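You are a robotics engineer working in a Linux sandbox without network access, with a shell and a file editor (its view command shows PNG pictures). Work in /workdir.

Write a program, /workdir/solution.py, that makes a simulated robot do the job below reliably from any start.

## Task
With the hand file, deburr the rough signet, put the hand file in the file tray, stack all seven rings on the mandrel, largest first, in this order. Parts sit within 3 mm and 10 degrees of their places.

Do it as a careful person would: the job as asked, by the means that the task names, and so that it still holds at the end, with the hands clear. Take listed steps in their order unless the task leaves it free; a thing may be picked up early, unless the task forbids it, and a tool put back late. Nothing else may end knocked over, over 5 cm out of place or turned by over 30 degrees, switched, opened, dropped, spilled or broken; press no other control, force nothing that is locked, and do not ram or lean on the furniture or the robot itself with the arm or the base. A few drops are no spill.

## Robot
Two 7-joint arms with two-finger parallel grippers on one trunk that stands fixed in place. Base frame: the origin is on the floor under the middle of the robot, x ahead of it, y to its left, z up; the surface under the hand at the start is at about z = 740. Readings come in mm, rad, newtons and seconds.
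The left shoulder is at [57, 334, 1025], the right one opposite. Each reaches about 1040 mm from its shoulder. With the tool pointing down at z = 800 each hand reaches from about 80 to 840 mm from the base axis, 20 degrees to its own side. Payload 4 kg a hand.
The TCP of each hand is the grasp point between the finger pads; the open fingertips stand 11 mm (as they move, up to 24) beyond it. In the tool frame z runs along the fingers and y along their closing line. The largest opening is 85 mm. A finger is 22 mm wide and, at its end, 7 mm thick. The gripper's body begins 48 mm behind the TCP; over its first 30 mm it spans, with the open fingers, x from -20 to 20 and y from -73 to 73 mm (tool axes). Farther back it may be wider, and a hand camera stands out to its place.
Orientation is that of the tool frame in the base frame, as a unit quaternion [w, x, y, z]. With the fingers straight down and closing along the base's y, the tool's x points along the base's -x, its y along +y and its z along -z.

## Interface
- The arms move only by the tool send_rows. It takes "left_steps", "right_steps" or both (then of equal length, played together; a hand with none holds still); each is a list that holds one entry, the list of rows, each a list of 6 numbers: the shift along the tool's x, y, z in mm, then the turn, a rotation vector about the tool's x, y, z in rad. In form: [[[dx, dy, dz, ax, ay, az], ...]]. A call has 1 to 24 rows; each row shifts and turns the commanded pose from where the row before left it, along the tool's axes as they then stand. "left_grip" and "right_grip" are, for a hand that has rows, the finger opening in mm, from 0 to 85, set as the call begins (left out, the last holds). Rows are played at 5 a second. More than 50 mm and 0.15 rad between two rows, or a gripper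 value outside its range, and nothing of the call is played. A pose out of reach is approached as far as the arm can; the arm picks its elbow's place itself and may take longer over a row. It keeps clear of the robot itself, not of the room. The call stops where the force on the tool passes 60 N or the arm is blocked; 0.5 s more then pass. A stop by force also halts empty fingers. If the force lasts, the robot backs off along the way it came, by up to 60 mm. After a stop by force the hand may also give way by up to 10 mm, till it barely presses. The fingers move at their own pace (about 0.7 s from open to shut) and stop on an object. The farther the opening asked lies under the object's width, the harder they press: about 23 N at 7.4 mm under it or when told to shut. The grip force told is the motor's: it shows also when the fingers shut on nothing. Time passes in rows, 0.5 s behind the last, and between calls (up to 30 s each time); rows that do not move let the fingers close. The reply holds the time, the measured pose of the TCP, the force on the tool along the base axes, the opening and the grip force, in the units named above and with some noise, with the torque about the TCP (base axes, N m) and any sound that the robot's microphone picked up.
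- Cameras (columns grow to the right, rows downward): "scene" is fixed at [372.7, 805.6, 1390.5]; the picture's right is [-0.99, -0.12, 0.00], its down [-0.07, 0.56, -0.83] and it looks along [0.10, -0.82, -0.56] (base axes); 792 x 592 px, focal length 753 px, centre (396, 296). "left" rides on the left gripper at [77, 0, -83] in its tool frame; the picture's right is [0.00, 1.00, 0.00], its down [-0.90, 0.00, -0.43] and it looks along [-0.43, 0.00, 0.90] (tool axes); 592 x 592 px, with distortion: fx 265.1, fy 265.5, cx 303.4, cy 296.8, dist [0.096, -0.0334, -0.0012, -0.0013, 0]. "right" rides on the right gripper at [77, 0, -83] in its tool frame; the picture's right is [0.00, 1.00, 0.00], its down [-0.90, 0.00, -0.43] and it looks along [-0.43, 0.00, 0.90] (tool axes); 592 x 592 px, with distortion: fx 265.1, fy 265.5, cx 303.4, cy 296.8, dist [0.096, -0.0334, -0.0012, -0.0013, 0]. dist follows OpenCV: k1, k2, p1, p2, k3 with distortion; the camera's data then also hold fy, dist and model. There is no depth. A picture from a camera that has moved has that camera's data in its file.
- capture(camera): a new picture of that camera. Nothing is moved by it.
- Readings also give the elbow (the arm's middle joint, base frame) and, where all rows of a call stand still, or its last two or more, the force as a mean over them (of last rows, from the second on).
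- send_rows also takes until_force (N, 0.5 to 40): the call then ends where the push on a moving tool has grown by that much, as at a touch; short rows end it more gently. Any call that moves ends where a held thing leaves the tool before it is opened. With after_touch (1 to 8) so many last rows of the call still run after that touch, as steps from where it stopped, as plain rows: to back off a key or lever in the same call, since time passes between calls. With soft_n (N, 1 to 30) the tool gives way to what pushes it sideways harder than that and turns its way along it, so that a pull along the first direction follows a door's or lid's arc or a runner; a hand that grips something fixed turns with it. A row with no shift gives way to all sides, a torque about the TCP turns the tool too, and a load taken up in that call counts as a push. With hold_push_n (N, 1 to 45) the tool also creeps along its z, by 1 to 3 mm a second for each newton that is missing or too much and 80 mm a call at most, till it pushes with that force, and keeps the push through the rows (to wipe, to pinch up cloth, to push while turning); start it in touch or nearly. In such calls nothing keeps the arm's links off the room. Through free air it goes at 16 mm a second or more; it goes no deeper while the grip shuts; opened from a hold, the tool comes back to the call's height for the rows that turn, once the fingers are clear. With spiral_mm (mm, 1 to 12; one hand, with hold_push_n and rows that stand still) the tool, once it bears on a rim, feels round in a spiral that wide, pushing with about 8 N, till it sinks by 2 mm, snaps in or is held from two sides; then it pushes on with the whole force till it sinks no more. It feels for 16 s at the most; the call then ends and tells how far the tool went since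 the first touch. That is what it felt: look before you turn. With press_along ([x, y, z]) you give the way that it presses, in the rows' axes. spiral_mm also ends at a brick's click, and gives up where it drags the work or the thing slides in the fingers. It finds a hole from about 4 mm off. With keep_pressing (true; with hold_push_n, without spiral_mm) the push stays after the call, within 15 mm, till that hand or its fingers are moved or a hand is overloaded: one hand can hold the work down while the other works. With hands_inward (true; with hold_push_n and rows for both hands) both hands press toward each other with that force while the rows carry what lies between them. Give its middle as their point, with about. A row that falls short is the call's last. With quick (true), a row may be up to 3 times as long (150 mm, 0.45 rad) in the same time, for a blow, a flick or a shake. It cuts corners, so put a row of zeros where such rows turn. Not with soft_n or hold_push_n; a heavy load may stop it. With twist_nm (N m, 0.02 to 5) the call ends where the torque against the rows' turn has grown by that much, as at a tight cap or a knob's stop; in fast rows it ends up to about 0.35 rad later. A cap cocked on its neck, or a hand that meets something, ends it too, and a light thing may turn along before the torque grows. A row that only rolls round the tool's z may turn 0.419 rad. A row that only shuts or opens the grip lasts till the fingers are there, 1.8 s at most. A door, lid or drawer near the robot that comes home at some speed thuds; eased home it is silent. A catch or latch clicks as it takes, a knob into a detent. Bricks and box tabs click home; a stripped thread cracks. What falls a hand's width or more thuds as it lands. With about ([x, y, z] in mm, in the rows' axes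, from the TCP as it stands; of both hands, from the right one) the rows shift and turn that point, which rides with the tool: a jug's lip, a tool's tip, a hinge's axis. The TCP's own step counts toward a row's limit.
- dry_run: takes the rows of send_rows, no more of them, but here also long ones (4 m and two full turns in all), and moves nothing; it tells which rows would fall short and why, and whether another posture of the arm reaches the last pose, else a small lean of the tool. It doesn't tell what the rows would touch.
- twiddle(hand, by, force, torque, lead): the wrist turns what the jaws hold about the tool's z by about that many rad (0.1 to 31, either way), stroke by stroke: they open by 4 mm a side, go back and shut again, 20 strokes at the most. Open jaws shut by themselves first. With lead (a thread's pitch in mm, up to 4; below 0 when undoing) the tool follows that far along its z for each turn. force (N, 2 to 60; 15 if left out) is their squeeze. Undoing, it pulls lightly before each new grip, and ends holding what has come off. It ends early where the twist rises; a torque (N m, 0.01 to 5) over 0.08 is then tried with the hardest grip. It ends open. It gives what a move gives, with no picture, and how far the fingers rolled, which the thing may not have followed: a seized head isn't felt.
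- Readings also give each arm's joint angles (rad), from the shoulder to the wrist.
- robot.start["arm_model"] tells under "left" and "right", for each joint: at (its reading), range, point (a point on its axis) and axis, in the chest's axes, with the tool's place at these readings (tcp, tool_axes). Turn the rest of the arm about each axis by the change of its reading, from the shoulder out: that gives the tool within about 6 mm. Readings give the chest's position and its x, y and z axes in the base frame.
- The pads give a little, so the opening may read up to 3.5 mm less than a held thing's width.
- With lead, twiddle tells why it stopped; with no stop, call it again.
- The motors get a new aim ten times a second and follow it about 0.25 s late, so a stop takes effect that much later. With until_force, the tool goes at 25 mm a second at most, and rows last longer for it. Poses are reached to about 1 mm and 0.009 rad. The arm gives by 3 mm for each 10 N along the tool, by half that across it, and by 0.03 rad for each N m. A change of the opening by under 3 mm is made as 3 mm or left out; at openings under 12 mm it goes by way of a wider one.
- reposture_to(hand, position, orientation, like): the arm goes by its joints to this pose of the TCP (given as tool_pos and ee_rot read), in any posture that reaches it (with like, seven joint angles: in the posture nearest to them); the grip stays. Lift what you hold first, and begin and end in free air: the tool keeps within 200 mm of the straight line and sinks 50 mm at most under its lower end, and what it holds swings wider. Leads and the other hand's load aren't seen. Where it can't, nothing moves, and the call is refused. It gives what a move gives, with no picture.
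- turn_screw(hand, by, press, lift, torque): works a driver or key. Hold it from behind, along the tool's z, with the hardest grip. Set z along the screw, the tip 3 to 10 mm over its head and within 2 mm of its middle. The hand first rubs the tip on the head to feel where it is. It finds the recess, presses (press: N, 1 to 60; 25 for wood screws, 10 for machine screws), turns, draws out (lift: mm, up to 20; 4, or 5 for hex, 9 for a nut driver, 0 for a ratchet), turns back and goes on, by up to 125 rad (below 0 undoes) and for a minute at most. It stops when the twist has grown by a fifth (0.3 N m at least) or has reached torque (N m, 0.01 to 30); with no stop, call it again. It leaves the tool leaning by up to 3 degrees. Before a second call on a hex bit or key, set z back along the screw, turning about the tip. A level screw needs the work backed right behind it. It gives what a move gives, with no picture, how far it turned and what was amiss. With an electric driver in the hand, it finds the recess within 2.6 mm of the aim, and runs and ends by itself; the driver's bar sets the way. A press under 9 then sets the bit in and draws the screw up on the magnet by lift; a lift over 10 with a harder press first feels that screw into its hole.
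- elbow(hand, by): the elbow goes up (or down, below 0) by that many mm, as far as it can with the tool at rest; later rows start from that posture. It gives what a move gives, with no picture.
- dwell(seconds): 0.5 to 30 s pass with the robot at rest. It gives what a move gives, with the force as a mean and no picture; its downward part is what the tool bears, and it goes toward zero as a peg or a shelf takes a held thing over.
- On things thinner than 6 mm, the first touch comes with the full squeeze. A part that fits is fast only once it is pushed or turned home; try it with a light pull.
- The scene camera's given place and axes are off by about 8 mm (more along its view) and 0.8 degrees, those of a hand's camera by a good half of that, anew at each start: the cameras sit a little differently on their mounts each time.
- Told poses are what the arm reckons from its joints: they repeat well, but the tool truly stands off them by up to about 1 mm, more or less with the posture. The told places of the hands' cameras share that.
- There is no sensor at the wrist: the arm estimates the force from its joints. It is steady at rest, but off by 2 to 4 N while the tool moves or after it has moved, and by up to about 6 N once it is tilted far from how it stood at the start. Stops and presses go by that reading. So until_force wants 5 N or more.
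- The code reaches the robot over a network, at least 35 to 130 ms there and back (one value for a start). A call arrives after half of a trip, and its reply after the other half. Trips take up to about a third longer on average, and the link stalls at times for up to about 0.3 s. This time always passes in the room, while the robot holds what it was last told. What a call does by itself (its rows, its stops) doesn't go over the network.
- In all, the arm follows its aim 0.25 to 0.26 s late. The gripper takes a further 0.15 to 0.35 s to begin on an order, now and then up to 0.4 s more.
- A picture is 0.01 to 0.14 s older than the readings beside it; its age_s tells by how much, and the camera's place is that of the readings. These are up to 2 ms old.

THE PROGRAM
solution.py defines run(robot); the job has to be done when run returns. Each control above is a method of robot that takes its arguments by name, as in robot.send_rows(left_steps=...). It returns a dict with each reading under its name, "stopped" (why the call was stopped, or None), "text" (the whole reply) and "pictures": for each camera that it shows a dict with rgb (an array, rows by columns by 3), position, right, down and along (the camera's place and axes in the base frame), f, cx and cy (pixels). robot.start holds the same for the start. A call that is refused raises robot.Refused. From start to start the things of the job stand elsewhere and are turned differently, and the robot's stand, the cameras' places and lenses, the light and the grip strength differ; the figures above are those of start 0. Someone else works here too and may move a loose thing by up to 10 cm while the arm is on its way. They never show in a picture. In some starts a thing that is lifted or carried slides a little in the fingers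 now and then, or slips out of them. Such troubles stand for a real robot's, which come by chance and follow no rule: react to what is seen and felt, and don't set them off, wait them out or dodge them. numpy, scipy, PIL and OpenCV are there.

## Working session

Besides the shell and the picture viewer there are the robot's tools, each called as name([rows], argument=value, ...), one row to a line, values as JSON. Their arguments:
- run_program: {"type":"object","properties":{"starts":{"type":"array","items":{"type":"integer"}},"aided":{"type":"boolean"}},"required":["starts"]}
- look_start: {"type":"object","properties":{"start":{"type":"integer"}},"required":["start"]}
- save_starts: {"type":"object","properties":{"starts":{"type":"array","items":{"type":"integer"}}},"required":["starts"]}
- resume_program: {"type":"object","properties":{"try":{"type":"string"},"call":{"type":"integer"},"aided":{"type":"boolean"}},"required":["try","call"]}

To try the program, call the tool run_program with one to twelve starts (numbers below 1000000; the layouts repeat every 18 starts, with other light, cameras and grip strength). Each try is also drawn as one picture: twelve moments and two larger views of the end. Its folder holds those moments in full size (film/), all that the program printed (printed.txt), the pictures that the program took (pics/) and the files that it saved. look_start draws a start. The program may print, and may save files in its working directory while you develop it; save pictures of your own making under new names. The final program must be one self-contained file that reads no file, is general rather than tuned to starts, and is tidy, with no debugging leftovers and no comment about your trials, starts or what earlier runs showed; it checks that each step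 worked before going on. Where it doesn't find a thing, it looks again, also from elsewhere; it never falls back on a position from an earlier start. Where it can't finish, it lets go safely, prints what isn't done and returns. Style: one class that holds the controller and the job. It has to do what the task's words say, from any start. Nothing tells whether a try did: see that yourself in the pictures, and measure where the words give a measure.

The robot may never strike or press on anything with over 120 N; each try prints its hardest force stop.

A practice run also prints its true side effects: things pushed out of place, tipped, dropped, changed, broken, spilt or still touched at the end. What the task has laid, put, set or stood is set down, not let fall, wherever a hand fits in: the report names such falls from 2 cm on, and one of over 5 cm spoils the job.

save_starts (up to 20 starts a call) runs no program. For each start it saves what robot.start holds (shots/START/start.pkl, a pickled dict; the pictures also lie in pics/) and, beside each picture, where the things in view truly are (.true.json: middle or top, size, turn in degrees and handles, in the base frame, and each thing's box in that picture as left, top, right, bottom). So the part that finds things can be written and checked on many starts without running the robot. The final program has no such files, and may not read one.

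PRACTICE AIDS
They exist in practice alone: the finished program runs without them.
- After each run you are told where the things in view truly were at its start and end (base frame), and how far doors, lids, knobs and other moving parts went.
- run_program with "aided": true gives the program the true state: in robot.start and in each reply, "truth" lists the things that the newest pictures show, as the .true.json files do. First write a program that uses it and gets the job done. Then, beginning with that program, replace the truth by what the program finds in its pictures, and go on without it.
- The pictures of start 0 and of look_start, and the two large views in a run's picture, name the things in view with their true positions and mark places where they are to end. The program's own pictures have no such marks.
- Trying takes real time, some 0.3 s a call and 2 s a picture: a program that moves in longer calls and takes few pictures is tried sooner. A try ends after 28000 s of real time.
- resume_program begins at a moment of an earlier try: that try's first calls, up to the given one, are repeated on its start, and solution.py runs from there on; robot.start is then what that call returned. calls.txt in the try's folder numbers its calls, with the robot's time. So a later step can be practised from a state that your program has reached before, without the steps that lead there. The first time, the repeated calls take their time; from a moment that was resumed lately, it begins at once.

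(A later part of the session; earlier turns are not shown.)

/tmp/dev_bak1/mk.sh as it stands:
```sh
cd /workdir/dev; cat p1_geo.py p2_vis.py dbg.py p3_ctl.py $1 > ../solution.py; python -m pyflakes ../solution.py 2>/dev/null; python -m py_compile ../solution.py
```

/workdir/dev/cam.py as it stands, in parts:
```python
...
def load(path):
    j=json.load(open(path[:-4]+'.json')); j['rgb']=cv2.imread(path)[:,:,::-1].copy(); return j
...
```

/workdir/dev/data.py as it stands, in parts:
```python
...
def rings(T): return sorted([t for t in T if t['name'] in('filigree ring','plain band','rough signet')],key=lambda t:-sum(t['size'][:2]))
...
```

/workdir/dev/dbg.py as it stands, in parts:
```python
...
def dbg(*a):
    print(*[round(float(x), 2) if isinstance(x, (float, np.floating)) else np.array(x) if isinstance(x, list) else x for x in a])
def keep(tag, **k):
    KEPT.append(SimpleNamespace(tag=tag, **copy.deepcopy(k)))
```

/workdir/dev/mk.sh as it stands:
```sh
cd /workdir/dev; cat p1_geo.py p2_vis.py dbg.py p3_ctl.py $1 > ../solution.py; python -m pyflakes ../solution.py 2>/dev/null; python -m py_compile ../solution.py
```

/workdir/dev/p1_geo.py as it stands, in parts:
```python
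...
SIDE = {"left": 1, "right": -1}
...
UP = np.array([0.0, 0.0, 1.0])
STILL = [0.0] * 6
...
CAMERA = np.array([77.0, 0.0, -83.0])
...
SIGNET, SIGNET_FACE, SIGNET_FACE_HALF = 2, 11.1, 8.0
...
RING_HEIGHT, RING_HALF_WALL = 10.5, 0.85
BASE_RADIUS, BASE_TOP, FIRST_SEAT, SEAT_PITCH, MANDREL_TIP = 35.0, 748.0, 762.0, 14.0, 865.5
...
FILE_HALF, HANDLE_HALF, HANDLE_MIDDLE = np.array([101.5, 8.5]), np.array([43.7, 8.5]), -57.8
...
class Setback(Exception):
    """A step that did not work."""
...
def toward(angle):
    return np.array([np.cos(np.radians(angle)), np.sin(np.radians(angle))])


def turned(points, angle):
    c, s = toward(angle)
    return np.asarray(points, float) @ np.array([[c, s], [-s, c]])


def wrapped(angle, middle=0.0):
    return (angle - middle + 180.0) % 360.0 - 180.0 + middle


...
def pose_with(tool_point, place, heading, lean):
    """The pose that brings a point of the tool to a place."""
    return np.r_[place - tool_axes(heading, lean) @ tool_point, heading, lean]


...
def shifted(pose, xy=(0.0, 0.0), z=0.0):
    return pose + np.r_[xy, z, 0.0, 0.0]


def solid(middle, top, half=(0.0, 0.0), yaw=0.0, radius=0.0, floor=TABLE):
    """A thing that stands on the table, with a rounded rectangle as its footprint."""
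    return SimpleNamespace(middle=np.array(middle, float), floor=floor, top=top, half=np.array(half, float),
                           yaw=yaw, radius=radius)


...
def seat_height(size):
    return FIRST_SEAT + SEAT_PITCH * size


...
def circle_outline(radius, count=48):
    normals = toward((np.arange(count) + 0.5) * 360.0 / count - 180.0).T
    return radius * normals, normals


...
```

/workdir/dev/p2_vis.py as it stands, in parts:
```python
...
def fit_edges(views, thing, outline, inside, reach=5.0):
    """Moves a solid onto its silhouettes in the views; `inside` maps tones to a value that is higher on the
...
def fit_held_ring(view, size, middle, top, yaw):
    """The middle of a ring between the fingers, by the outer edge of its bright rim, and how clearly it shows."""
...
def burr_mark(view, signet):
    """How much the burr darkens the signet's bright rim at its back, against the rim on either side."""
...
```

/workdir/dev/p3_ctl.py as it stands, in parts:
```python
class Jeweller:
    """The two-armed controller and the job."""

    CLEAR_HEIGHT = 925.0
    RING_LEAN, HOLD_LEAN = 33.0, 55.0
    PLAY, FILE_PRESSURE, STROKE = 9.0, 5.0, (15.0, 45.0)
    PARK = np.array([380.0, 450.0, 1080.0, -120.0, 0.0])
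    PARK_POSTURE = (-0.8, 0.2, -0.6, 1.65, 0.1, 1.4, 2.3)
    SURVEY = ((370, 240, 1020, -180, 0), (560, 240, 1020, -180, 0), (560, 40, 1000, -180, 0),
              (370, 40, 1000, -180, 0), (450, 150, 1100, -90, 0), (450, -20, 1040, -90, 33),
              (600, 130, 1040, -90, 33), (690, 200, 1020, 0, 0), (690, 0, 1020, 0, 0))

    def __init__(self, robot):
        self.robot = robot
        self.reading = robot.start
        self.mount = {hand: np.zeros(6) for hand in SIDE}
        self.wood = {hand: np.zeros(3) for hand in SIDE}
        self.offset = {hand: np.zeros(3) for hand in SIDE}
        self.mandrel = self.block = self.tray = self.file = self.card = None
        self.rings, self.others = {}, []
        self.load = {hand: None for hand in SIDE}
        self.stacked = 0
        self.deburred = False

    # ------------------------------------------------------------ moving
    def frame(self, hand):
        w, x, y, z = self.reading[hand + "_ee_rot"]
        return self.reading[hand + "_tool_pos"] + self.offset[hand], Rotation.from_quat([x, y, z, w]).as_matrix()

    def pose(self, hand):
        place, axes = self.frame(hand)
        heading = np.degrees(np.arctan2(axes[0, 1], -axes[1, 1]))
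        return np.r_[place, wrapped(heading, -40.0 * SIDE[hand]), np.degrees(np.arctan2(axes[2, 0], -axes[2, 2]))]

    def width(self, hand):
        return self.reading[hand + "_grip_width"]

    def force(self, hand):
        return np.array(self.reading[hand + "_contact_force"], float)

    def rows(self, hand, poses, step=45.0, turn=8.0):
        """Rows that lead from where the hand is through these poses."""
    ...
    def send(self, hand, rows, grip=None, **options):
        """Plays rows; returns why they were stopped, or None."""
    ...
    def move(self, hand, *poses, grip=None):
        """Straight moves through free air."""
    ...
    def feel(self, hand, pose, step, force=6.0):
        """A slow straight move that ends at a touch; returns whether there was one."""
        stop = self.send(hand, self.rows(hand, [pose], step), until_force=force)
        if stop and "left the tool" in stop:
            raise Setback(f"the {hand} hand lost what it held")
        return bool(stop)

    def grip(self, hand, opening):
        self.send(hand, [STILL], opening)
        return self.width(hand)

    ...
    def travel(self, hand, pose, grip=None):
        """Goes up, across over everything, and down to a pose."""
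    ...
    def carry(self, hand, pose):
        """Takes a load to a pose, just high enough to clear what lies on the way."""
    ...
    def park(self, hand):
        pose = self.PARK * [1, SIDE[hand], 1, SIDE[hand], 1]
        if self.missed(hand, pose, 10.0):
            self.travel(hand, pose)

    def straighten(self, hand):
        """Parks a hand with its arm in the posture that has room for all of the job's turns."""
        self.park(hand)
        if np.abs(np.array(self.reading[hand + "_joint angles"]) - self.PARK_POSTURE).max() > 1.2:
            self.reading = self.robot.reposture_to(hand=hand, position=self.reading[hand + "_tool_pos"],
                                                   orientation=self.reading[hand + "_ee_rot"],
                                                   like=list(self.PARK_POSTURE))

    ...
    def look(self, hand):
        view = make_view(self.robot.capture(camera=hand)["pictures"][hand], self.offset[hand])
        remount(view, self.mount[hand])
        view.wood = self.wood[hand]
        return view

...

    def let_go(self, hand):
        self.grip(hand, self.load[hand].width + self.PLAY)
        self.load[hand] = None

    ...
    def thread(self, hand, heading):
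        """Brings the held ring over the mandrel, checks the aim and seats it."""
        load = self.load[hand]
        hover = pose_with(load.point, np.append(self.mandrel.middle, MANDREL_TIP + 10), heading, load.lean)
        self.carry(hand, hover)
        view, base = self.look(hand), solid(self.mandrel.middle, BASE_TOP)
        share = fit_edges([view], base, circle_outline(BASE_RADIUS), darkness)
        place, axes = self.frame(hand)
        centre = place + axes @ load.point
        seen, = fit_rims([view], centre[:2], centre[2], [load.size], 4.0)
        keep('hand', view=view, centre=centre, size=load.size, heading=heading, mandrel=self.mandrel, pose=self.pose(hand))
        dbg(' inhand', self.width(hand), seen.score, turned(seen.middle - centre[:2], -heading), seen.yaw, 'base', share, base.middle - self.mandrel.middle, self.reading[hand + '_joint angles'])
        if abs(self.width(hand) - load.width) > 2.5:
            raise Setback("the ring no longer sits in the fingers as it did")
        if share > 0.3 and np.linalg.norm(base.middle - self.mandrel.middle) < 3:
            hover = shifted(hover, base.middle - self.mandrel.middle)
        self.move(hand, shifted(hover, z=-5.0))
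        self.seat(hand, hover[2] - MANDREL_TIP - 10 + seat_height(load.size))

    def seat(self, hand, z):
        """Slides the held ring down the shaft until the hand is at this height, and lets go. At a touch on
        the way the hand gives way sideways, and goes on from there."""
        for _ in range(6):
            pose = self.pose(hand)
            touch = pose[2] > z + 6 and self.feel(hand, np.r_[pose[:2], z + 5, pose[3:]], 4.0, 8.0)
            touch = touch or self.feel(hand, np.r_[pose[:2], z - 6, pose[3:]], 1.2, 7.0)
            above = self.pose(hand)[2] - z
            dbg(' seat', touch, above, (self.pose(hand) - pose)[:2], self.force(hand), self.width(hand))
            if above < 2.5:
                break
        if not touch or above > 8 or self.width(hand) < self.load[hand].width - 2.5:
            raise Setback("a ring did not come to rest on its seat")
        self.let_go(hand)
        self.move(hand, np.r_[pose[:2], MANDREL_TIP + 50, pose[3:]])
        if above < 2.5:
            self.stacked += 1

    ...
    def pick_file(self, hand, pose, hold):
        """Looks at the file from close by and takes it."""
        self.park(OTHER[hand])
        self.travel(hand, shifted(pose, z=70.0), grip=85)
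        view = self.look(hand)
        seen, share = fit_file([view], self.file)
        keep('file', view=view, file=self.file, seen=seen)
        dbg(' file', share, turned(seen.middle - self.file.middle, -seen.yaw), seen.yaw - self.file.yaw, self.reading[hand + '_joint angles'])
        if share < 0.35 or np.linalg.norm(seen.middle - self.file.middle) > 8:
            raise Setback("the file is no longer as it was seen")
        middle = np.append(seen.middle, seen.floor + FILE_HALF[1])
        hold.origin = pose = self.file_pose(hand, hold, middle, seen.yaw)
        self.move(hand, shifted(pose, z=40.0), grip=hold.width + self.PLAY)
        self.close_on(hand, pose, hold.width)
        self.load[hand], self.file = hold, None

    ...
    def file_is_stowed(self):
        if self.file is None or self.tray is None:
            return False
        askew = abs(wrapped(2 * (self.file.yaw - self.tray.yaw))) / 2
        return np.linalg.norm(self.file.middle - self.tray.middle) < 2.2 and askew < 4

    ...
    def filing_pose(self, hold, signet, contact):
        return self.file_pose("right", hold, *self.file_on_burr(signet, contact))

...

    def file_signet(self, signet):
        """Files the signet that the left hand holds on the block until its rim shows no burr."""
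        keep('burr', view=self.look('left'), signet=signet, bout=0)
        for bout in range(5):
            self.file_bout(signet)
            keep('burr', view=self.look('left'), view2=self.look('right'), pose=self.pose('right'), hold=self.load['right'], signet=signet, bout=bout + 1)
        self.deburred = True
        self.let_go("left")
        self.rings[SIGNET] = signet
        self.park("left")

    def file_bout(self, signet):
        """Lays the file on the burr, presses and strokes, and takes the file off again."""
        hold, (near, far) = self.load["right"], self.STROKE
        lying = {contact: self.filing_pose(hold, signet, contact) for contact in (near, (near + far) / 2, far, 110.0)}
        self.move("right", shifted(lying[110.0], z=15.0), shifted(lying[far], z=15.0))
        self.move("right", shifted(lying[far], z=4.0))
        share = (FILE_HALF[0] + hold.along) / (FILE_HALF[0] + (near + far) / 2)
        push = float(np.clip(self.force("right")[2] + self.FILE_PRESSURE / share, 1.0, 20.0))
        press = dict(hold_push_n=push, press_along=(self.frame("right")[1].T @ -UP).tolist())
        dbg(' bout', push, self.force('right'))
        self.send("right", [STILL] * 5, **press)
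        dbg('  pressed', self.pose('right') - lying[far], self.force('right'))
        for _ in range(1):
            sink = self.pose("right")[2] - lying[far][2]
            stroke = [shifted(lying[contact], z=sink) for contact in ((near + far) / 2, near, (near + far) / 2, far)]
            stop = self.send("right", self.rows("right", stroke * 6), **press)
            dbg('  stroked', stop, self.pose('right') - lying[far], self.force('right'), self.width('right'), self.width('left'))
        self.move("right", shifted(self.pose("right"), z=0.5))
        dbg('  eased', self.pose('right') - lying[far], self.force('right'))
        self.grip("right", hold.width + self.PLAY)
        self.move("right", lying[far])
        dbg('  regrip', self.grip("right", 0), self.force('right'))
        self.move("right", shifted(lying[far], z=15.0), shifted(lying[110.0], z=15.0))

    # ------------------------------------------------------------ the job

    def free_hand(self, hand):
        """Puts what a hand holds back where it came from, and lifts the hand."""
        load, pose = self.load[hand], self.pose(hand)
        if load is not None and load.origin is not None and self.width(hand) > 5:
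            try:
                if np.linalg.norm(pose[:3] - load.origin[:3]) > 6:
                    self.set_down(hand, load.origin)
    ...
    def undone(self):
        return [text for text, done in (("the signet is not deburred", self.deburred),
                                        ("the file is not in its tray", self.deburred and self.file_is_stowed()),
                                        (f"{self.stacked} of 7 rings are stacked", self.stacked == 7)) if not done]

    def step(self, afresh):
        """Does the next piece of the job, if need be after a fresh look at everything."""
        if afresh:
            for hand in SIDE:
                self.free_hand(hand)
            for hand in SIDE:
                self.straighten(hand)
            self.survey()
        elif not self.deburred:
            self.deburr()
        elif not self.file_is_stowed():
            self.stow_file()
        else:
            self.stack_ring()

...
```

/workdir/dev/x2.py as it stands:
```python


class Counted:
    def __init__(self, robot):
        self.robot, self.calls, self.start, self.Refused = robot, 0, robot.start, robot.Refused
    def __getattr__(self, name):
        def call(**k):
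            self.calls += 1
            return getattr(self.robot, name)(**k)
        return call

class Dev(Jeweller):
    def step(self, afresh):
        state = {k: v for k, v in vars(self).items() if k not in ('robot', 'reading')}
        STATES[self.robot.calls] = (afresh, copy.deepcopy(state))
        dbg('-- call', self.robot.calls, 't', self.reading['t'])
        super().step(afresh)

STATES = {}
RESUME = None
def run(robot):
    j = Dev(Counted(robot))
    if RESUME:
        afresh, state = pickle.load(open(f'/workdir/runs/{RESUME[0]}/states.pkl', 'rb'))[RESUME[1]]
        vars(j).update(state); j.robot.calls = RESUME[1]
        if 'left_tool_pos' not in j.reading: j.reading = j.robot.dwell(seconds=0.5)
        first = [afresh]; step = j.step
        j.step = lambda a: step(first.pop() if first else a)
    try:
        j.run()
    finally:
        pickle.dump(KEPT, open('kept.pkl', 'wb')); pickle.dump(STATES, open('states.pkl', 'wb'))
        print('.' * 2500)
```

```bash
cd /workdir && cp dev/p3_ctl.py dev/p3_ctl_028.bak && python - <<'EOF'
import re
p='dev/p3_ctl.py'; s=open(p).read()
def rep(a,b):
    global s
    assert s.count(a)==1,(s.count(a),a)
    s=s.replace(a,b)
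rep("PLAY, FILE_PRESSURE, STROKE = 9.0, 5.0, (15.0, 45.0)","PLAY, FILE_PRESSURE, STROKE, MOST_BOUTS = 9.0, 5.0, (20.0, 50.0), 12")
rep("""        self.stacked = 0
        self.deburred = False
""","""        self.skews = {hand: [] for hand in SIDE}
        self.bouts, self.bouts_wanted, self.stacked = 0, 5, 0
""")
rep("""    def let_go(self, hand):
""","""    def check_hold(self, hand):
        if abs(self.width(hand) - self.load[hand].width) > 2.5:
            raise Setback(f"the {hand} hand's load no longer sits in the fingers as it did")

    def let_go(self, hand):
""")
a=s.index("        self.carry(hand, hover)\n"); b=s.index("    def seat(self")
s=s[:a]+'''        self.carry(hand, hover)
        self.check_hold(hand)
        view, base = self.look(hand), solid(self.mandrel.middle, BASE_TOP)
        share = fit_edges([view], base, circle_outline(BASE_RADIUS), darkness)
        if share > 0.3 and np.linalg.norm(base.middle - self.mandrel.middle) < 3:
            hover = shifted(hover, base.middle - self.mandrel.middle)
        place, axes = self.frame(hand)
        centre = place + axes @ load.point
        middle, score = fit_held_ring(view, load.size, centre[:2], centre[2] + RING_HEIGHT, heading + load.turn)
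        keep('hand', view=view, centre=centre, size=load.size, heading=heading, mandrel=self.mandrel, pose=self.pose(hand))
        dbg(' inhand', self.width(hand), score, turned(middle - centre[:2], -heading), 'base', share, base.middle - self.mandrel.middle, self.reading[hand + '_joint angles'])
        if score > 0.3:
            ahead, aside = turned(middle - centre[:2], -heading)
            self.skews[hand].append(aside)
            hover = shifted(hover, -turned([ahead, np.median(self.skews[hand])], heading))
        self.move(hand, shifted(hover, z=-5.0))
        self.seat(hand, hover[2] - MANDREL_TIP - 10 + seat_height(load.size))

'''+s[b:]
rep("""        if share < 0.35 or np.linalg.norm(seen.middle - self.file.middle) > 8:
            raise Setback("the file is no longer as it was seen")
""","""        apart = np.linalg.norm(seen.middle - self.file.middle)
        if share < 0.35 or apart > 8:
            raise Setback("the file is no longer as it was seen")
        if apart < 3 and abs(wrapped(seen.yaw - self.file.yaw)) < 1:
            seen = self.file
""")
rep("self.tray.middle) < 2.2 and","self.tray.middle) < 1.8 and")
a=s.index("    def file_signet(self"); b=s.index("    # ------------------------------------------------------------ the job")
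s=s[:a]+'''    def file_signet(self, signet):
        """Files the signet that the left hand holds on the block until its rim shows no burr, and as long again."""
        while True:
            view = self.look("left")
            middle, score = fit_held_ring(view, SIGNET, signet.middle, signet.top, signet.yaw)
            keep('burr', view=view, signet=signet, bout=self.bouts)
            if score < 0.4:
                raise Setback("the signet no longer sits in the fingers as it did")
            dbg(' burr', self.bouts, score, middle - signet.middle)
            signet.middle = middle
            dbg('  mark', burr_mark(view, signet))
            if burr_mark(view, signet) > 0.2:
                self.bouts_wanted = max(self.bouts_wanted, 2 * self.bouts + 3)
            if self.filed():
                break
            self.file_bout(signet)
        self.let_go("left")
        self.rings[SIGNET] = signet
        self.park("left")

    def filed(self):
        return self.bouts >= min(self.bouts_wanted, self.MOST_BOUTS)

    def file_bout(self, signet):
        """Lays the file on the burr, presses and strokes, grips it anew where it lies and takes it off again."""
        hold, (near, far) = self.load["right"], self.STROKE
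        begin, middle, end, clear = (self.filing_pose(hold, signet, contact)
                                     for contact in (far, (near + far) / 2, near, 110.0))
        self.move("right", shifted(clear, z=15.0))
        if any(self.feel("right", shifted(begin, z=z), 5.0, 9.0) for z in (15.0, 4.0)):
            raise Setback("the file met something on its way to the burr")
        share = (FILE_HALF[0] + hold.along) / (FILE_HALF[0] + (near + far) / 2)
        push = float(np.clip(self.force("right")[2] + self.FILE_PRESSURE / share, 1.0, 20.0))
        press = dict(hold_push_n=push, press_along=(self.frame("right")[1].T @ -UP).tolist())
        dbg(' bout', push, self.force('right'))
        stop = self.send("right", [STILL] * 5, **press)
        dbg('  pressed', stop, self.pose('right') - begin, self.force('right'))
        sink = self.pose("right")[2] - begin[2]
        if stop or abs(sink) > 4:
            raise Setback("the file does not lie on the burr")
        stroke = [shifted(pose, z=sink) for pose in (middle, end, middle, begin)]
        stop = self.send("right", self.rows("right", stroke * 6), **press)
        dbg('  stroked', stop, self.pose('right') - begin, self.force('right'), self.width('right'), self.width('left'))
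        if stop:
            raise Setback(f"the filing was stopped: {stop}")
        self.check_hold("left")
        self.bouts += 1
        self.move("right", shifted(self.pose("right"), z=0.5))
        self.grip("right", hold.width + self.PLAY)
        dbg('  opened', self.pose('right') - begin, self.force('right'))
        self.move("right", np.r_[self.pose("right")[:2], begin[2:]])
        dbg('  regrip', self.grip("right", 0), self.pose('right') - begin, self.force('right'))
        self.check_hold("right")
        self.move("right", shifted(self.pose("right"), z=15.0), shifted(clear, z=15.0))

'''+s[b:]
rep("""(("the signet is not deburred", self.deburred),
                                        ("the file is not in its tray", self.deburred and self.file_is_stowed()),""","""(("the signet is not deburred", self.filed()),
                                        ("the file is not in its tray", self.filed() and self.file_is_stowed()),""")
rep("""                self.free_hand(hand)
            for hand in SIDE:
                self.straighten(hand)
""","""                self.free_hand(hand)
                self.straighten(hand)
""")
rep("elif not self.deburred:","elif not self.filed():")
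open(p,'w').write(s)
EOF
grep -n "deburred" dev/*.py | head; python - <<'EOF'
import json
for n in (0,4,17,9):
    j=json.load(open(f'/workdir/shots/{n}/pics/000_scene.json')); print(n,j['position'])
EOF
```

```text
dev/p3_ctl.py:734:        return [text for text, done in (("the signet is not deburred", self.filed()),
dev/plan_test.py:25:    def file_signet(s): j.deburred=True; j.load['left']=None; j.rings[2]=s; log.append(f'lane{s.yaw:.0f},{s.middle[0]-j.block.middle[0]:.0f}')
0 [372.7, 805.6, 1390.5]
4 [294.8, -585.8, 1491.2]
17 [175.7, -677.7, 1416.0]
9 [417.2, -502.0, 1537.6]
```

View /workdir/runs/028_start17/film.png

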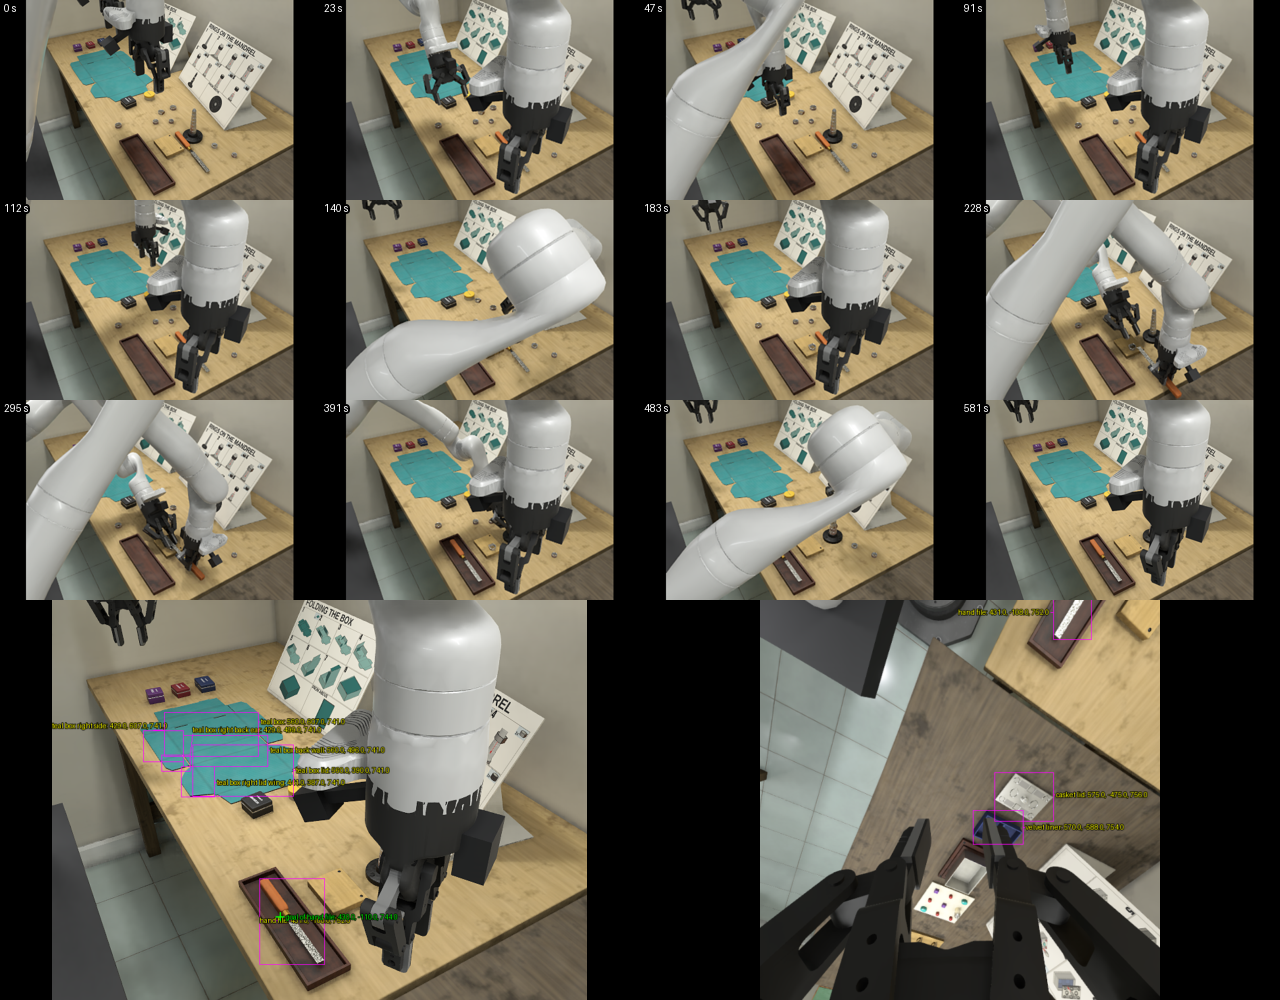

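```bash
cd /workdir && python - <<'EOF'
p='dev/p3_ctl.py'; s=open(p).read()
def rep(a,b):
    global s
    assert s.count(a)==1,(s.count(a),a)
    s=s.replace(a,b)
rep("""            self.park(hand)
        print(""","""            self.park(hand)
        if self.mandrel:
            self.travel("right", pose_with(CAMERA, np.append(self.mandrel.middle - 190 * toward(45), 1035.0), 45.0, 33.0), grip=85)
            keep('end', view=self.look('right'), mandrel=self.mandrel)
        print(""")
open(p,'w').write(s)
p='dev/plan_test.py'; s=open(p).read()
s=s.replace("j.deburred=True","j.bouts=5"); open(p,'w').write(s)
EOF
cat dev/plan_test.py; sh dev/mk.sh x2.py
```

```text
import json,glob,sys,time
src=''.join(open('/workdir/dev/'+f).read() for f in ('p1_geo.py','p2_vis.py','dbg.py','p3_ctl.py')); exec(src)
def world(n,rng=None):
    T={}
    for f in glob.glob(f'/workdir/shots/{n}/pics/*.true.json'):
        for t in json.load(open(f))['things']:
            if 'centre' in t: T[(t['name'],tuple(t['centre']))]=t
    T=list(T.values()); get=lambda s:[t for t in T if t['name']==s]
    j=Jeweller(SimpleNamespace(start={})); 
    M=np.array(get('brooch case')[0]['centre'][:2])+[115,-305]
    j.mandrel=solid(M,BASE_TOP,radius=35); j.block=solid(M-[101,0],BLOCK_TOP,BLOCK_HALF)
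    t=get('file tray')[0]; j.tray=solid(t['centre'][:2],TRAY_TOP,TRAY_HALF,t['yaw'])
    t=get('hand file')[0]; j.file=lying_file(t['centre'][:2],TABLE,t['yaw'])
    R=sorted([t for t in T if t['name'] in('filigree ring','plain band','rough signet')],key=lambda t:-sum(t['size'][:2]))
    j.rings={k:ring_at(k,t['centre'][:2],TABLE,t['yaw']*(k==2)) for k,t in enumerate(R)}
    j.card=np.array([max(M[0]+110,max(r.middle[0] for r in j.rings.values())+35,j.file.middle[0]+abs(101*toward(j.file.yaw)[0])+15),0]); j.others=[solid(M+[-15,305],770,radius=34),solid(M+[-115,305],770,radius=34)]
    return j
def mock(j,log):
    def pick_ring(ring,hand,pose):
        p=in_tool(pose,np.append(ring.middle,ring.floor)); j.load[hand]=SimpleNamespace(size=ring.size,point=p,outline=p[None],turn=ring.yaw-pose[3],lean=pose[4]); del j.rings[ring.size]
        log.append(f'{hand[0].upper()}{ring.size}({pose[3]:.0f}/{pose[4]:.0f})'); return ring
    def set_down(hand,pose): j.load[hand]=None; log.append(f'>{pose[3]:.0f}'+('B' if pose[2]>777 else 'T'))
    def thread(hand,h): j.load[hand]=None; log.append(f'>M{h:.0f}'); j.stacked+=1
    def pick_file(hand,pose,hold): j.load[hand]=hold; j.file=None; log.append(f'{hand[0].upper()}F({pose[3]:.0f}/{pose[4]:.0f},{hold.along:.0f},{hold.back})')
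    def file_signet(s): j.bouts=5; j.load['left']=None; j.rings[2]=s; log.append(f'lane{s.yaw:.0f},{s.middle[0]-j.block.middle[0]:.0f}')
    j.pick_ring,j.set_down,j.thread,j.pick_file,j.file_signet=pick_ring,set_down,thread,pick_file,file_signet
    j.park=j.travel=j.carry=lambda *a,**k:None
    class Seen(Exception): pass
    def look(h): raise Seen
    j.look=look
    for _ in range(30):
        if not j.undone(): return
        try: j.step(False)
        except Seen: j.file=lying_file(j.tray.middle,TRAY_FLOOR,j.tray.yaw); log.append('tray')
    raise Setback('loop')
if __name__=='__main__':
    dbg=lambda *a:None
    for n in map(int,sys.argv[1:] or range(18)):
        j=world(n); log=[]; t=time.time()
        try: mock(j,log)
        except Setback as e: log.append('FAIL '+str(e))
        print(n,j.mandrel.middle,f'{time.time()-t:.0f}s',*log)
```

run_program(starts=[0,9,11,15], aided=true)

```text
start 0: the program ran to its end; ended at 505 s after 315 calls; force stops 0; side effects: none; picture: runs/029_start0/film.png
truly, at the start (base frame, mm): hand file middle [629.0, -117.0, 748.0], turned -138.0 degrees; rough signet middle [664.0, 37.0, 745.0], turned 29.0 degrees; file tray top [380.0, 40.0, 744.0], turned -90.0 degrees; filigree ring middle [596.0, 136.0, 745.0], turned 130.0 degrees; filigree ring middle [534.0, 32.0, 745.0], turned -98.0 degrees; filigree ring middle [555.0, 230.0, 745.0], turned 15.0 degrees; plain band middle [557.0, 279.0, 745.0], turned -51.0 degrees; filigree ring middle [601.0, 311.0, 745.0], turned -15.0 degrees; filigree ring middle [608.0, 185.0, 745.0], turned -68.0 degrees; brooch case middle [470.0, 365.0, 754.0], turned -84.0 degrees; file tray middle [380.0, 40.0, 747.0], turned -90.0 degrees; casket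 lid middle [525.0, -325.0, 756.0], turned -2.0 degrees; tin middle [570.0, 365.0, 752.0], turned -90.0 degrees; teal box lid flap middle [510.0, 439.0, 741.0], turned to 0.0 degrees (shut 90.0, open 0.0)
truly, at the end (base frame, mm): hand file middle [381.0, 41.0, 752.0], turned -90.0 degrees; rough signet middle [585.0, 59.0, 796.0], turned -91.0 degrees; file tray top [380.0, 40.0, 744.0], turned -90.0 degrees; filigree ring middle [585.0, 60.0, 767.0], turned 129.0 degrees; filigree ring middle [585.0, 60.0, 782.0], turned -176.0 degrees; filigree ring middle [585.0, 60.0, 810.0], turned 5.0 degrees; plain band middle [585.0, 60.0, 824.0], turned -54.0 degrees; filigree ring middle [585.0, 60.0, 838.0], turned -27.0 degrees; filigree ring middle [585.0, 60.0, 852.0], turned -83.0 degrees; file tray middle [380.0, 40.0, 747.0], turned -90.0 degrees; casket lid middle [525.0, -325.0, 756.0], turned -2.0 degrees; brooch case middle [470.0, 365.0, 754.0], turned -84.0 degrees; teal box lid flap middle [510.0, 439.0, 741.0], turned to 0.0 degrees (shut 90.0, open 0.0); teal box lid middle [510.0, 540.0, 741.0], turned to 0.0 degrees (shut 90.0, open 0.0); tin middle [570.0, 365.0, 752.0], turned -90.0 degrees; velvet liner middle [520.0, -438.0, 754.0], turned 1.0 degrees
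truly, parts that move: teal box lid flap turns from 90 (shut) to 0 (open) degrees: 0 at the start, 0 to 0 on the way, 0 at the end; teal box right lid wing turns from 90 (shut) to 0 (open) degrees: 0 at the start, 0 to 0 on the way, 0 at the end; teal box lid turns from 90 (shut) to 0 (open) degrees: 0 at the start, 0 to 0 on the way, 0 at the end; teal box right back ear turns from 90 (shut) to 0 (open) degrees: 0 at the start, 0 to 0 on the way, 0 at the end; teal box left lid wing turns from 90 (shut) to 0 (open) degrees: 0 at the start, 0 to 0 on the way, 0 at the end
............................................................................................................................................................................................................................................................................................................................................................................................................................................................................................................................................................................................................................................................................................................................................................................................................................................................................................................................................................................................................................................................................................................................................................................................................................................................................................................................................................................................................................................................................................................................................................................................................................................................................................................................................................................................................................................................................................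.......................................................................................................................................................................................................................................................................................................................................................................................................................................................................................................................................................................................................................................................................................................

start 9: the program ran to its end; ended at 572 s after 400 calls; force stops 0; side effects: none; picture: runs/029_start9/film.png
truly, at the start (base frame, mm): hand file middle [636.0, -61.0, 748.0], turned 149.0 degrees; rough signet middle [597.0, 234.0, 745.0], turned 140.0 degrees; file tray top [480.0, 40.0, 744.0], turned -90.0 degrees; filigree ring middle [544.0, 239.0, 745.0], turned -82.0 degrees; filigree ring middle [732.0, 119.0, 745.0], turned 87.0 degrees; filigree ring middle [754.0, 164.0, 745.0], turned -37.0 degrees; plain band middle [737.0, 263.0, 745.0], turned -143.0 degrees; filigree ring middle [557.0, 159.0, 745.0], turned 25.0 degrees; filigree ring middle [651.0, 259.0, 745.0], turned -121.0 degrees; brooch case middle [570.0, 365.0, 754.0], turned -84.0 degrees; tin middle [670.0, 365.0, 752.0], turned -90.0 degrees; teal box lid flap middle [610.0, 439.0, 741.0], turned to 0.0 degrees (shut 90.0, open 0.0); file tray middle [480.0, 40.0, 747.0], turned -90.0 degrees; teal box right lid wing middle [491.0, 537.0, 741.0], turned to 0.0 degrees (shut 90.0, open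 0.0); teal box lid middle [610.0, 540.0, 741.0], turned to 0.0 degrees (shut 90.0, open 0.0)
truly, at the end (base frame, mm): hand file middle [582.0, -15.0, 760.0], turned 84.0 degrees; rough signet middle [585.0, 39.0, 759.0], turned 84.0 degrees; file tray top [480.0, 40.0, 744.0], turned -90.0 degrees; filigree ring middle [544.0, 239.0, 745.0], turned -82.0 degrees; filigree ring middle [732.0, 119.0, 745.0], turned 87.0 degrees; filigree ring middle [754.0, 164.0, 745.0], turned -37.0 degrees; plain band middle [737.0, 263.0, 745.0], turned -143.0 degrees; filigree ring middle [557.0, 159.0, 745.0], turned 25.0 degrees; filigree ring middle [651.0, 259.0, 745.0], turned -121.0 degrees; file tray middle [480.0, 40.0, 747.0], turned -90.0 degrees; casket lid middle [625.0, -325.0, 756.0], turned -2.0 degrees; teal box right lid wing middle [491.0, 537.0, 741.0], turned to 0.0 degrees (shut 90.0, open 0.0); brooch case middle [570.0, 365.0, 754.0], turned -84.0 degrees; velvet liner middle [620.0, -438.0, 754.0], turned 1.0 degrees; teal box right back ear middle [479.0, 649.0, 741.0], turned to 0.0 degrees (shut 90.0, open 0.0); teal box lid flap middle [610.0, 439.0, 741.0], turned to 0.0 degrees (shut 90.0, open 0.0)
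truly, parts that move: teal box lid flap turns from 90 (shut) to 0 (open) degrees: 0 at the start, 0 to 0 on the way, 0 at the end; teal box right lid wing turns from 90 (shut) to 0 (open) degrees: 0 at the start, 0 to 0 on the way, 0 at the end; teal box lid turns from 90 (shut) to 0 (open) degrees: 0 at the start, 0 to 0 on the way, 0 at the end; teal box right back ear turns from 90 (shut) to 0 (open) degrees: 0 at the start, 0 to 0 on the way, 0 at the end; teal box left lid wing turns from 90 (shut) to 0 (open) degrees: 0 at the start, 0 to 0 on the way, 0 at the end
............................................................................................................................................................................................................................................................................................................................................................................................................................................................................................................................................................................................................................................................................................................................................................................................................................................................................................................................................................................................................................................................................................................................................................................................................................................................................................................................................................................................................................................................................................................................................................................................................................................................................................................................................................................................................................................................................................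.......................................................................................................................................................................................................................................................................................................................................................................................................................................................................................................................................................................................................................................................................................................

start 11: the program ran to its end; ended at 517 s after 338 calls; force stops 0; side effects: none; picture: runs/029_start11/film.png
truly, at the start (base frame, mm): hand file middle [710.0, -284.0, 748.0], turned -64.0 degrees; rough signet middle [652.0, -56.0, 745.0], turned -73.0 degrees; file tray top [430.0, -160.0, 744.0], turned -90.0 degrees; filigree ring middle [534.0, 0.0, 745.0], turned 143.0 degrees; filigree ring middle [731.0, -96.0, 745.0], turned -110.0 degrees; filigree ring middle [622.0, -205.0, 745.0], turned 146.0 degrees; plain band middle [743.0, -6.0, 745.0], turned 25.0 degrees; filigree ring middle [733.0, 93.0, 745.0], turned -149.0 degrees; filigree ring middle [588.0, -263.0, 745.0], turned 109.0 degrees; file tray middle [430.0, -160.0, 747.0], turned -90.0 degrees; casket lid middle [575.0, -525.0, 756.0], turned -2.0 degrees; brooch case middle [520.0, 165.0, 754.0], turned -84.0 degrees
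truly, at the end (base frame, mm): hand file middle [431.0, -161.0, 752.0], turned 90.0 degrees; rough signet middle [635.0, -140.0, 796.0], turned -89.0 degrees; file tray top [430.0, -160.0, 744.0], turned -90.0 degrees; filigree ring middle [635.0, -140.0, 767.0], turned 123.0 degrees; filigree ring middle [635.0, -140.0, 782.0], turned -130.0 degrees; filigree ring middle [635.0, -140.0, 810.0], turned 137.0 degrees; plain band middle [635.0, -140.0, 824.0], turned 35.0 degrees; filigree ring middle [635.0, -140.0, 838.0], turned -160.0 degrees; filigree ring middle [635.0, -140.0, 852.0], turned 107.0 degrees; file tray middle [430.0, -160.0, 747.0], turned -90.0 degrees; casket lid middle [575.0, -525.0, 756.0], turned -2.0 degrees; teal box right back ear middle [429.0, 449.0, 741.0], turned to 0.0 degrees (shut 90.0, open 0.0); teal box right side middle [429.0, 557.0, 741.0], turned to 0.0 degrees (shut 90.0, open 0.0); teal box right lid wing middle [441.0, 337.0, 741.0], turned to 0.0 degrees (shut 90.0, open 0.0); teal box back wall middle [560.0, 446.0, 741.0], turned to -0.0 degrees (shut 90.0, open 0.0); teal box middle [560.0, 557.0, 741.0], turned 180.0 degrees
truly, parts that move: teal box right back ear turns from 90 (shut) to 0 (open) degrees: 0 at the start, 0 to 0 on the way, 0 at the end; teal box right side turns from 90 (shut) to 0 (open) degrees: 0 at the start, 0 to 0 on the way, 0 at the end; teal box right lid wing turns from 90 (shut) to 0 (open) degrees: 0 at the start, 0 to 0 on the way, 0 at the end; teal box back wall turns from 90 (shut) to 0 (open) degrees: -0 at the start, -0 to -0 on the way, -0 at the end; teal box lid turns from 90 (shut) to 0 (open) degrees: 0 at the start, 0 to 0 on the way, 0 at the end; teal box lid flap turns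 from 90 (shut) to 0 (open) degrees: 0 at the start, 0 to 0 on the way, 0 at the end; teal box left lid wing turns from 90 (shut) to 0 (open) degrees: 0 at the start, 0 to 0 on the way, 0 at the end; teal box left back ear turns from 90 (shut) to 0 (open) degrees: 0 at the start, 0 to 0 on the way, 0 at the end
.......................................................................................................................................................................................................................................................................................................................................................................................................................................................................................................................................................................................................................................................................................................................................................................................................................................................................................................................................................................................................................................................................................................................................................................................................................................................................................................................................................................................................................................................................................................................................................................................................................................................................................................................................................................................................................................................................................................................................................................................................................................................................................................................................................................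............................................................................................................................................................................................................................................................................................................................................................................................................................

start 15: the program ran to its end; ended at 524 s after 319 calls; force stops 0; side effects: none; picture: runs/029_start15/film.png
truly, at the start (base frame, mm): hand file middle [670.0, -22.0, 748.0], turned 43.0 degrees; rough signet middle [687.0, 238.0, 745.0], turned 21.0 degrees; file tray top [430.0, 90.0, 744.0], turned -90.0 degrees; filigree ring middle [699.0, 91.0, 745.0], turned 29.0 degrees; filigree ring middle [612.0, 258.0, 745.0], turned 39.0 degrees; filigree ring middle [698.0, 304.0, 745.0], turned 97.0 degrees; plain band middle [537.0, 16.0, 745.0], turned -16.0 degrees; filigree ring middle [413.0, 318.0, 745.0], turned -47.0 degrees; filigree ring middle [748.0, 221.0, 745.0], turned -78.0 degrees; brooch case middle [520.0, 415.0, 754.0], turned -84.0 degrees; file tray middle [430.0, 90.0, 747.0], turned -90.0 degrees; tin middle [620.0, 415.0, 752.0], turned -90.0 degrees; casket lid middle [575.0, -275.0, 756.0], turned -2.0 degrees; teal box lid flap middle [560.0, 489.0, 741.0], turned to 0.0 degrees (shut 90.0, open 0.0); velvet liner middle [570.0, -388.0, 754.0], turned 1.0 degrees
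truly, at the end (base frame, mm): hand file middle [429.0, 88.0, 752.0], turned 90.0 degrees; rough signet middle [635.0, 109.0, 796.0], turned -89.0 degrees; file tray top [430.0, 90.0, 744.0], turned -90.0 degrees; filigree ring middle [635.0, 110.0, 767.0], turned 19.0 degrees; filigree ring middle [635.0, 110.0, 782.0], turned 28.0 degrees; filigree ring middle [635.0, 110.0, 810.0], turned 88.0 degrees; plain band middle [635.0, 110.0, 824.0], turned 4.0 degrees; filigree ring middle [635.0, 110.0, 838.0], turned -77.0 degrees; filigree ring middle [635.0, 110.0, 852.0], turned -97.0 degrees; file tray middle [430.0, 90.0, 747.0], turned -90.0 degrees; casket lid middle [575.0, -275.0, 756.0], turned -2.0 degrees; brooch case middle [520.0, 415.0, 754.0], turned -84.0 degrees; teal box lid flap middle [560.0, 489.0, 741.0], turned to 0.0 degrees (shut 90.0, open 0.0); velvet liner middle [570.0, -388.0, 754.0], turned 1.0 degrees; tin middle [620.0, 415.0, 752.0], turned -90.0 degrees; teal box lid middle [560.0, 590.0, 741.0], turned to 0.0 degrees (shut 90.0, open 0.0)
truly, parts that move: teal box lid flap turns from 90 (shut) to 0 (open) degrees: 0 at the start, 0 to 0 on the way, 0 at the end; teal box right lid wing turns from 90 (shut) to 0 (open) degrees: 0 at the start, 0 to 0 on the way, 0 at the end; teal box lid turns from 90 (shut) to 0 (open) degrees: 0 at the start, 0 to 0 on the way, 0 at the end; teal box left lid wing turns from 90 (shut) to 0 (open) degrees: 0 at the start, 0 to 0 on the way, 0 at the end
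................................................................................................................................................................................................................................................................................................................................................................................................................................................................................................................................................................................................................................................................................................................................................................................................................................................................................................................................................................................................................................................................................................................................................................................................................................................................................................................................................................................................................................................................................................................................................................................................................................................................................................................................................................................................................................................................................................................................................................................................................................................................................................................................................................................................................................................................................................................................................................................................................................................................................................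...................................................................................................
```

```bash
cd /workdir; grep -v '^\.\.\.' runs/029_start9/printed.txt | cut -c1-200
```

```text
-- call 0 t 0.0
cal left [ 3.   3.4 -5.5  0.2  0.6  1.4] 642 [686.6  60.1] [4.9 4.7 4.3]
cal right [-4.8  3.5  4.8 -1.2 -0.6 -1.2] 699 [685.8  59.5] [5.  4.8 4.4]
rings 0:0.95@545,239 1:0.95@733,119 2:0.97@598,233 3:0.96@755,164 4:0.90@738,262 5:0.99@558,159 6:0.97@651,259
map [-102.    0.] [852.5   0. ] [481.1  39.6  90. ] [637.4 -61.4 149. ] [[674. 366.]
 [569. 364.]]
-- call 47 t 57.2
move 2 left [596.2 234.6 768.2 -41.6  22. ] to [584.2  36.8] -90.0
 seen [-0.1  0.4  0.9  0.3 -0.  -0.1 -0. ] [0.4 0.3] 3.3 [-0.1  0.7 -0.2  1.8 -0.4  0.4  1. ]
 grip 23.1 -0.4 32.1 [-0.2 -0.6  0.   0.1  0.2]
 set True [ 0.3 -0.   0.2 -0.2 -0.1] [1.8 0.8 0. ] 23.1
-- call 59 t 94.2
filing [680.2 -87.1 765.8 149.    0. ] -52.0 0 0.0
 file 0.79 [-2.  -0.1] -0.11 [ 0.2  1.1 -0.4  0.8  0.3  1.3  2.1]
 grip 17.2 0.2 31.7 [ 0.4 -0.3  0.3 -0.  -0.2]
 seen [-0.1  0.5  0.9 -0.  -0.1  0.   0.1] [1.2 0.9] -5.84 [-0.3  1.1 -0.5  1.6 -0.8  0.7  2.2]
 grip 23.7 0.2 31.7 [-0.1 -0.1 -0.5 -0.  -0.3]
 burr 0 0.82 [ 0.6 -0.2]
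  mark 0.52
 bout 15.39 [-1.8  0.   1.6]
  pressed None [ 0.6  0.2 -0.1 -0.1  0.5] [-5.5 -1.3 14.4]
  stroked None [ 2.1  6.1 -6.1 -0.   0.6] [ 0.1  5.9 10.9] 17.2 23.1
  opened [ 1.7  5.1 -6.2  0.   0.1] [-0.3 -1.2 -0.1]
  regrip 17.2 [ 1.3  3.8 -2.1 -0.3 -0.1] [-2.1 -1.5 -0.2]
 burr 1 0.85 [0. 0.]
  mark 0.66
 bout 14.49 [-2.7  1.1  0.7]
  pressed None [ 0.7 -0.2 -2.2 -0.  -0. ] [-5.6 -2.3 14.1]
  stroked None [ 2.4  8.1 -6.  -0.1  1.1] [-1.4  7.4 13.5] 17.2 23.1
  opened [ 1.8  6.9 -6.1  0.   0.7] [-1.3  0.4  0.7]
  regrip 17.2 [ 0.7  5.7 -2.1 -0.1 -0.1] [-1.9 -0.3  0.5]
 burr 2 0.86 [0.2 0. ]
  mark 0.13
 bout 16.29 [-1.6 -0.6  2.5]
  pressed None [-0.2  0.9 -2.1  0.1 -0.1] [-5.3 -2.2 15.9]
  stroked None [ 3.1  7.7 -6.  -0.1  1.1] [ 2.   8.3 14.5] 17.2 23.1
  opened [ 2.1  5.3 -5.9 -0.1  1.3] [ 0.8 -0.1  0.5]
Setback: the right hand fell short of its aim.
-- call 109 t 176.1
 set True [-0.2 -0.  -1.7 -0.  -0.4] [-1.5 -0.8  2.2] 25.6
rings 0:0.96@545,239 1:0.96@733,119 2:0.49@586,39 3:0.97@755,164 4:0.92@737,262 5:0.98@558,159 6:0.94@651,258
map [-102.    0.] [852.8   0. ] [481.1  39.6  90.1] None [[674. 365.]
 [576. 365.]]
-- call 165 t 252.0
Setback: the signet or the file was not found.
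-- call 165 t 252.0
rings 0:0.97@545,239 1:0.96@733,119 2:0.56@586,38 3:0.97@755,163 4:0.92@737,262 5:0.99@558,159 6:0.95@651,258
map [-102.    0.] [852.6   0. ] [481.   39.6  90. ] None [[674. 366.]
 [575. 365.]]
-- call 211 t 313.7
Setback: the signet or the file was not found.
-- call 211 t 313.7
rings 0:0.97@545,239 1:0.97@733,119 2:0.49@586,39 3:0.98@755,164 4:0.94@738,262 5:0.99@558,159 6:0.96@651,259
map [-102.    0.] [852.5   0. ] [481.1  39.6  90. ] None [[674. 366.]
 [575. 365.]]
-- call 257 t 375.6
Setback: the signet or the file was not found.
-- call 257 t 375.6
rings 0:0.96@545,239 1:0.95@733,119 2:0.49@586,39 3:0.97@755,164 4:0.94@738,262 5:0.99@558,159 6:0.96@651,259
map [-102.    0.] [852.5   0. ] [481.1  39.7  90. ] None [[ 674.  366.]
 [ 574.  365.]
 [ 665. -346.]]
-- call 303 t 437.1
Setback: the signet or the file was not found.
-- call 303 t 437.1
rings 0:0.96@545,239 1:0.96@733,119 2:0.55@586,38 3:0.97@755,164 4:0.94@738,262 5:0.99@558,159 6:0.95@651,259
map [-102.    0.] [852.5   0. ] [481.   39.8  90. ] None [[674. 365.]
 [576. 365.]]
-- call 349 t 498.0
Setback: the signet or the file was not found.
-- call 349 t 498.0
rings 0:0.96@545,239 1:0.96@733,119 2:0.53@586,39 3:0.97@755,164 4:0.94@737,262 5:0.99@558,159 6:0.96@651,259
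map [-102.    0.] [852.6   0. ] [481.2  39.7  90. ] None [[674. 366.]
 [576. 365.]]
-- call 396 t 560.2
Setback: the signet or the file was not found.
Not done: the signet is not deburred; the file is not in its tray; 0 of 7 rings are stacked.
```

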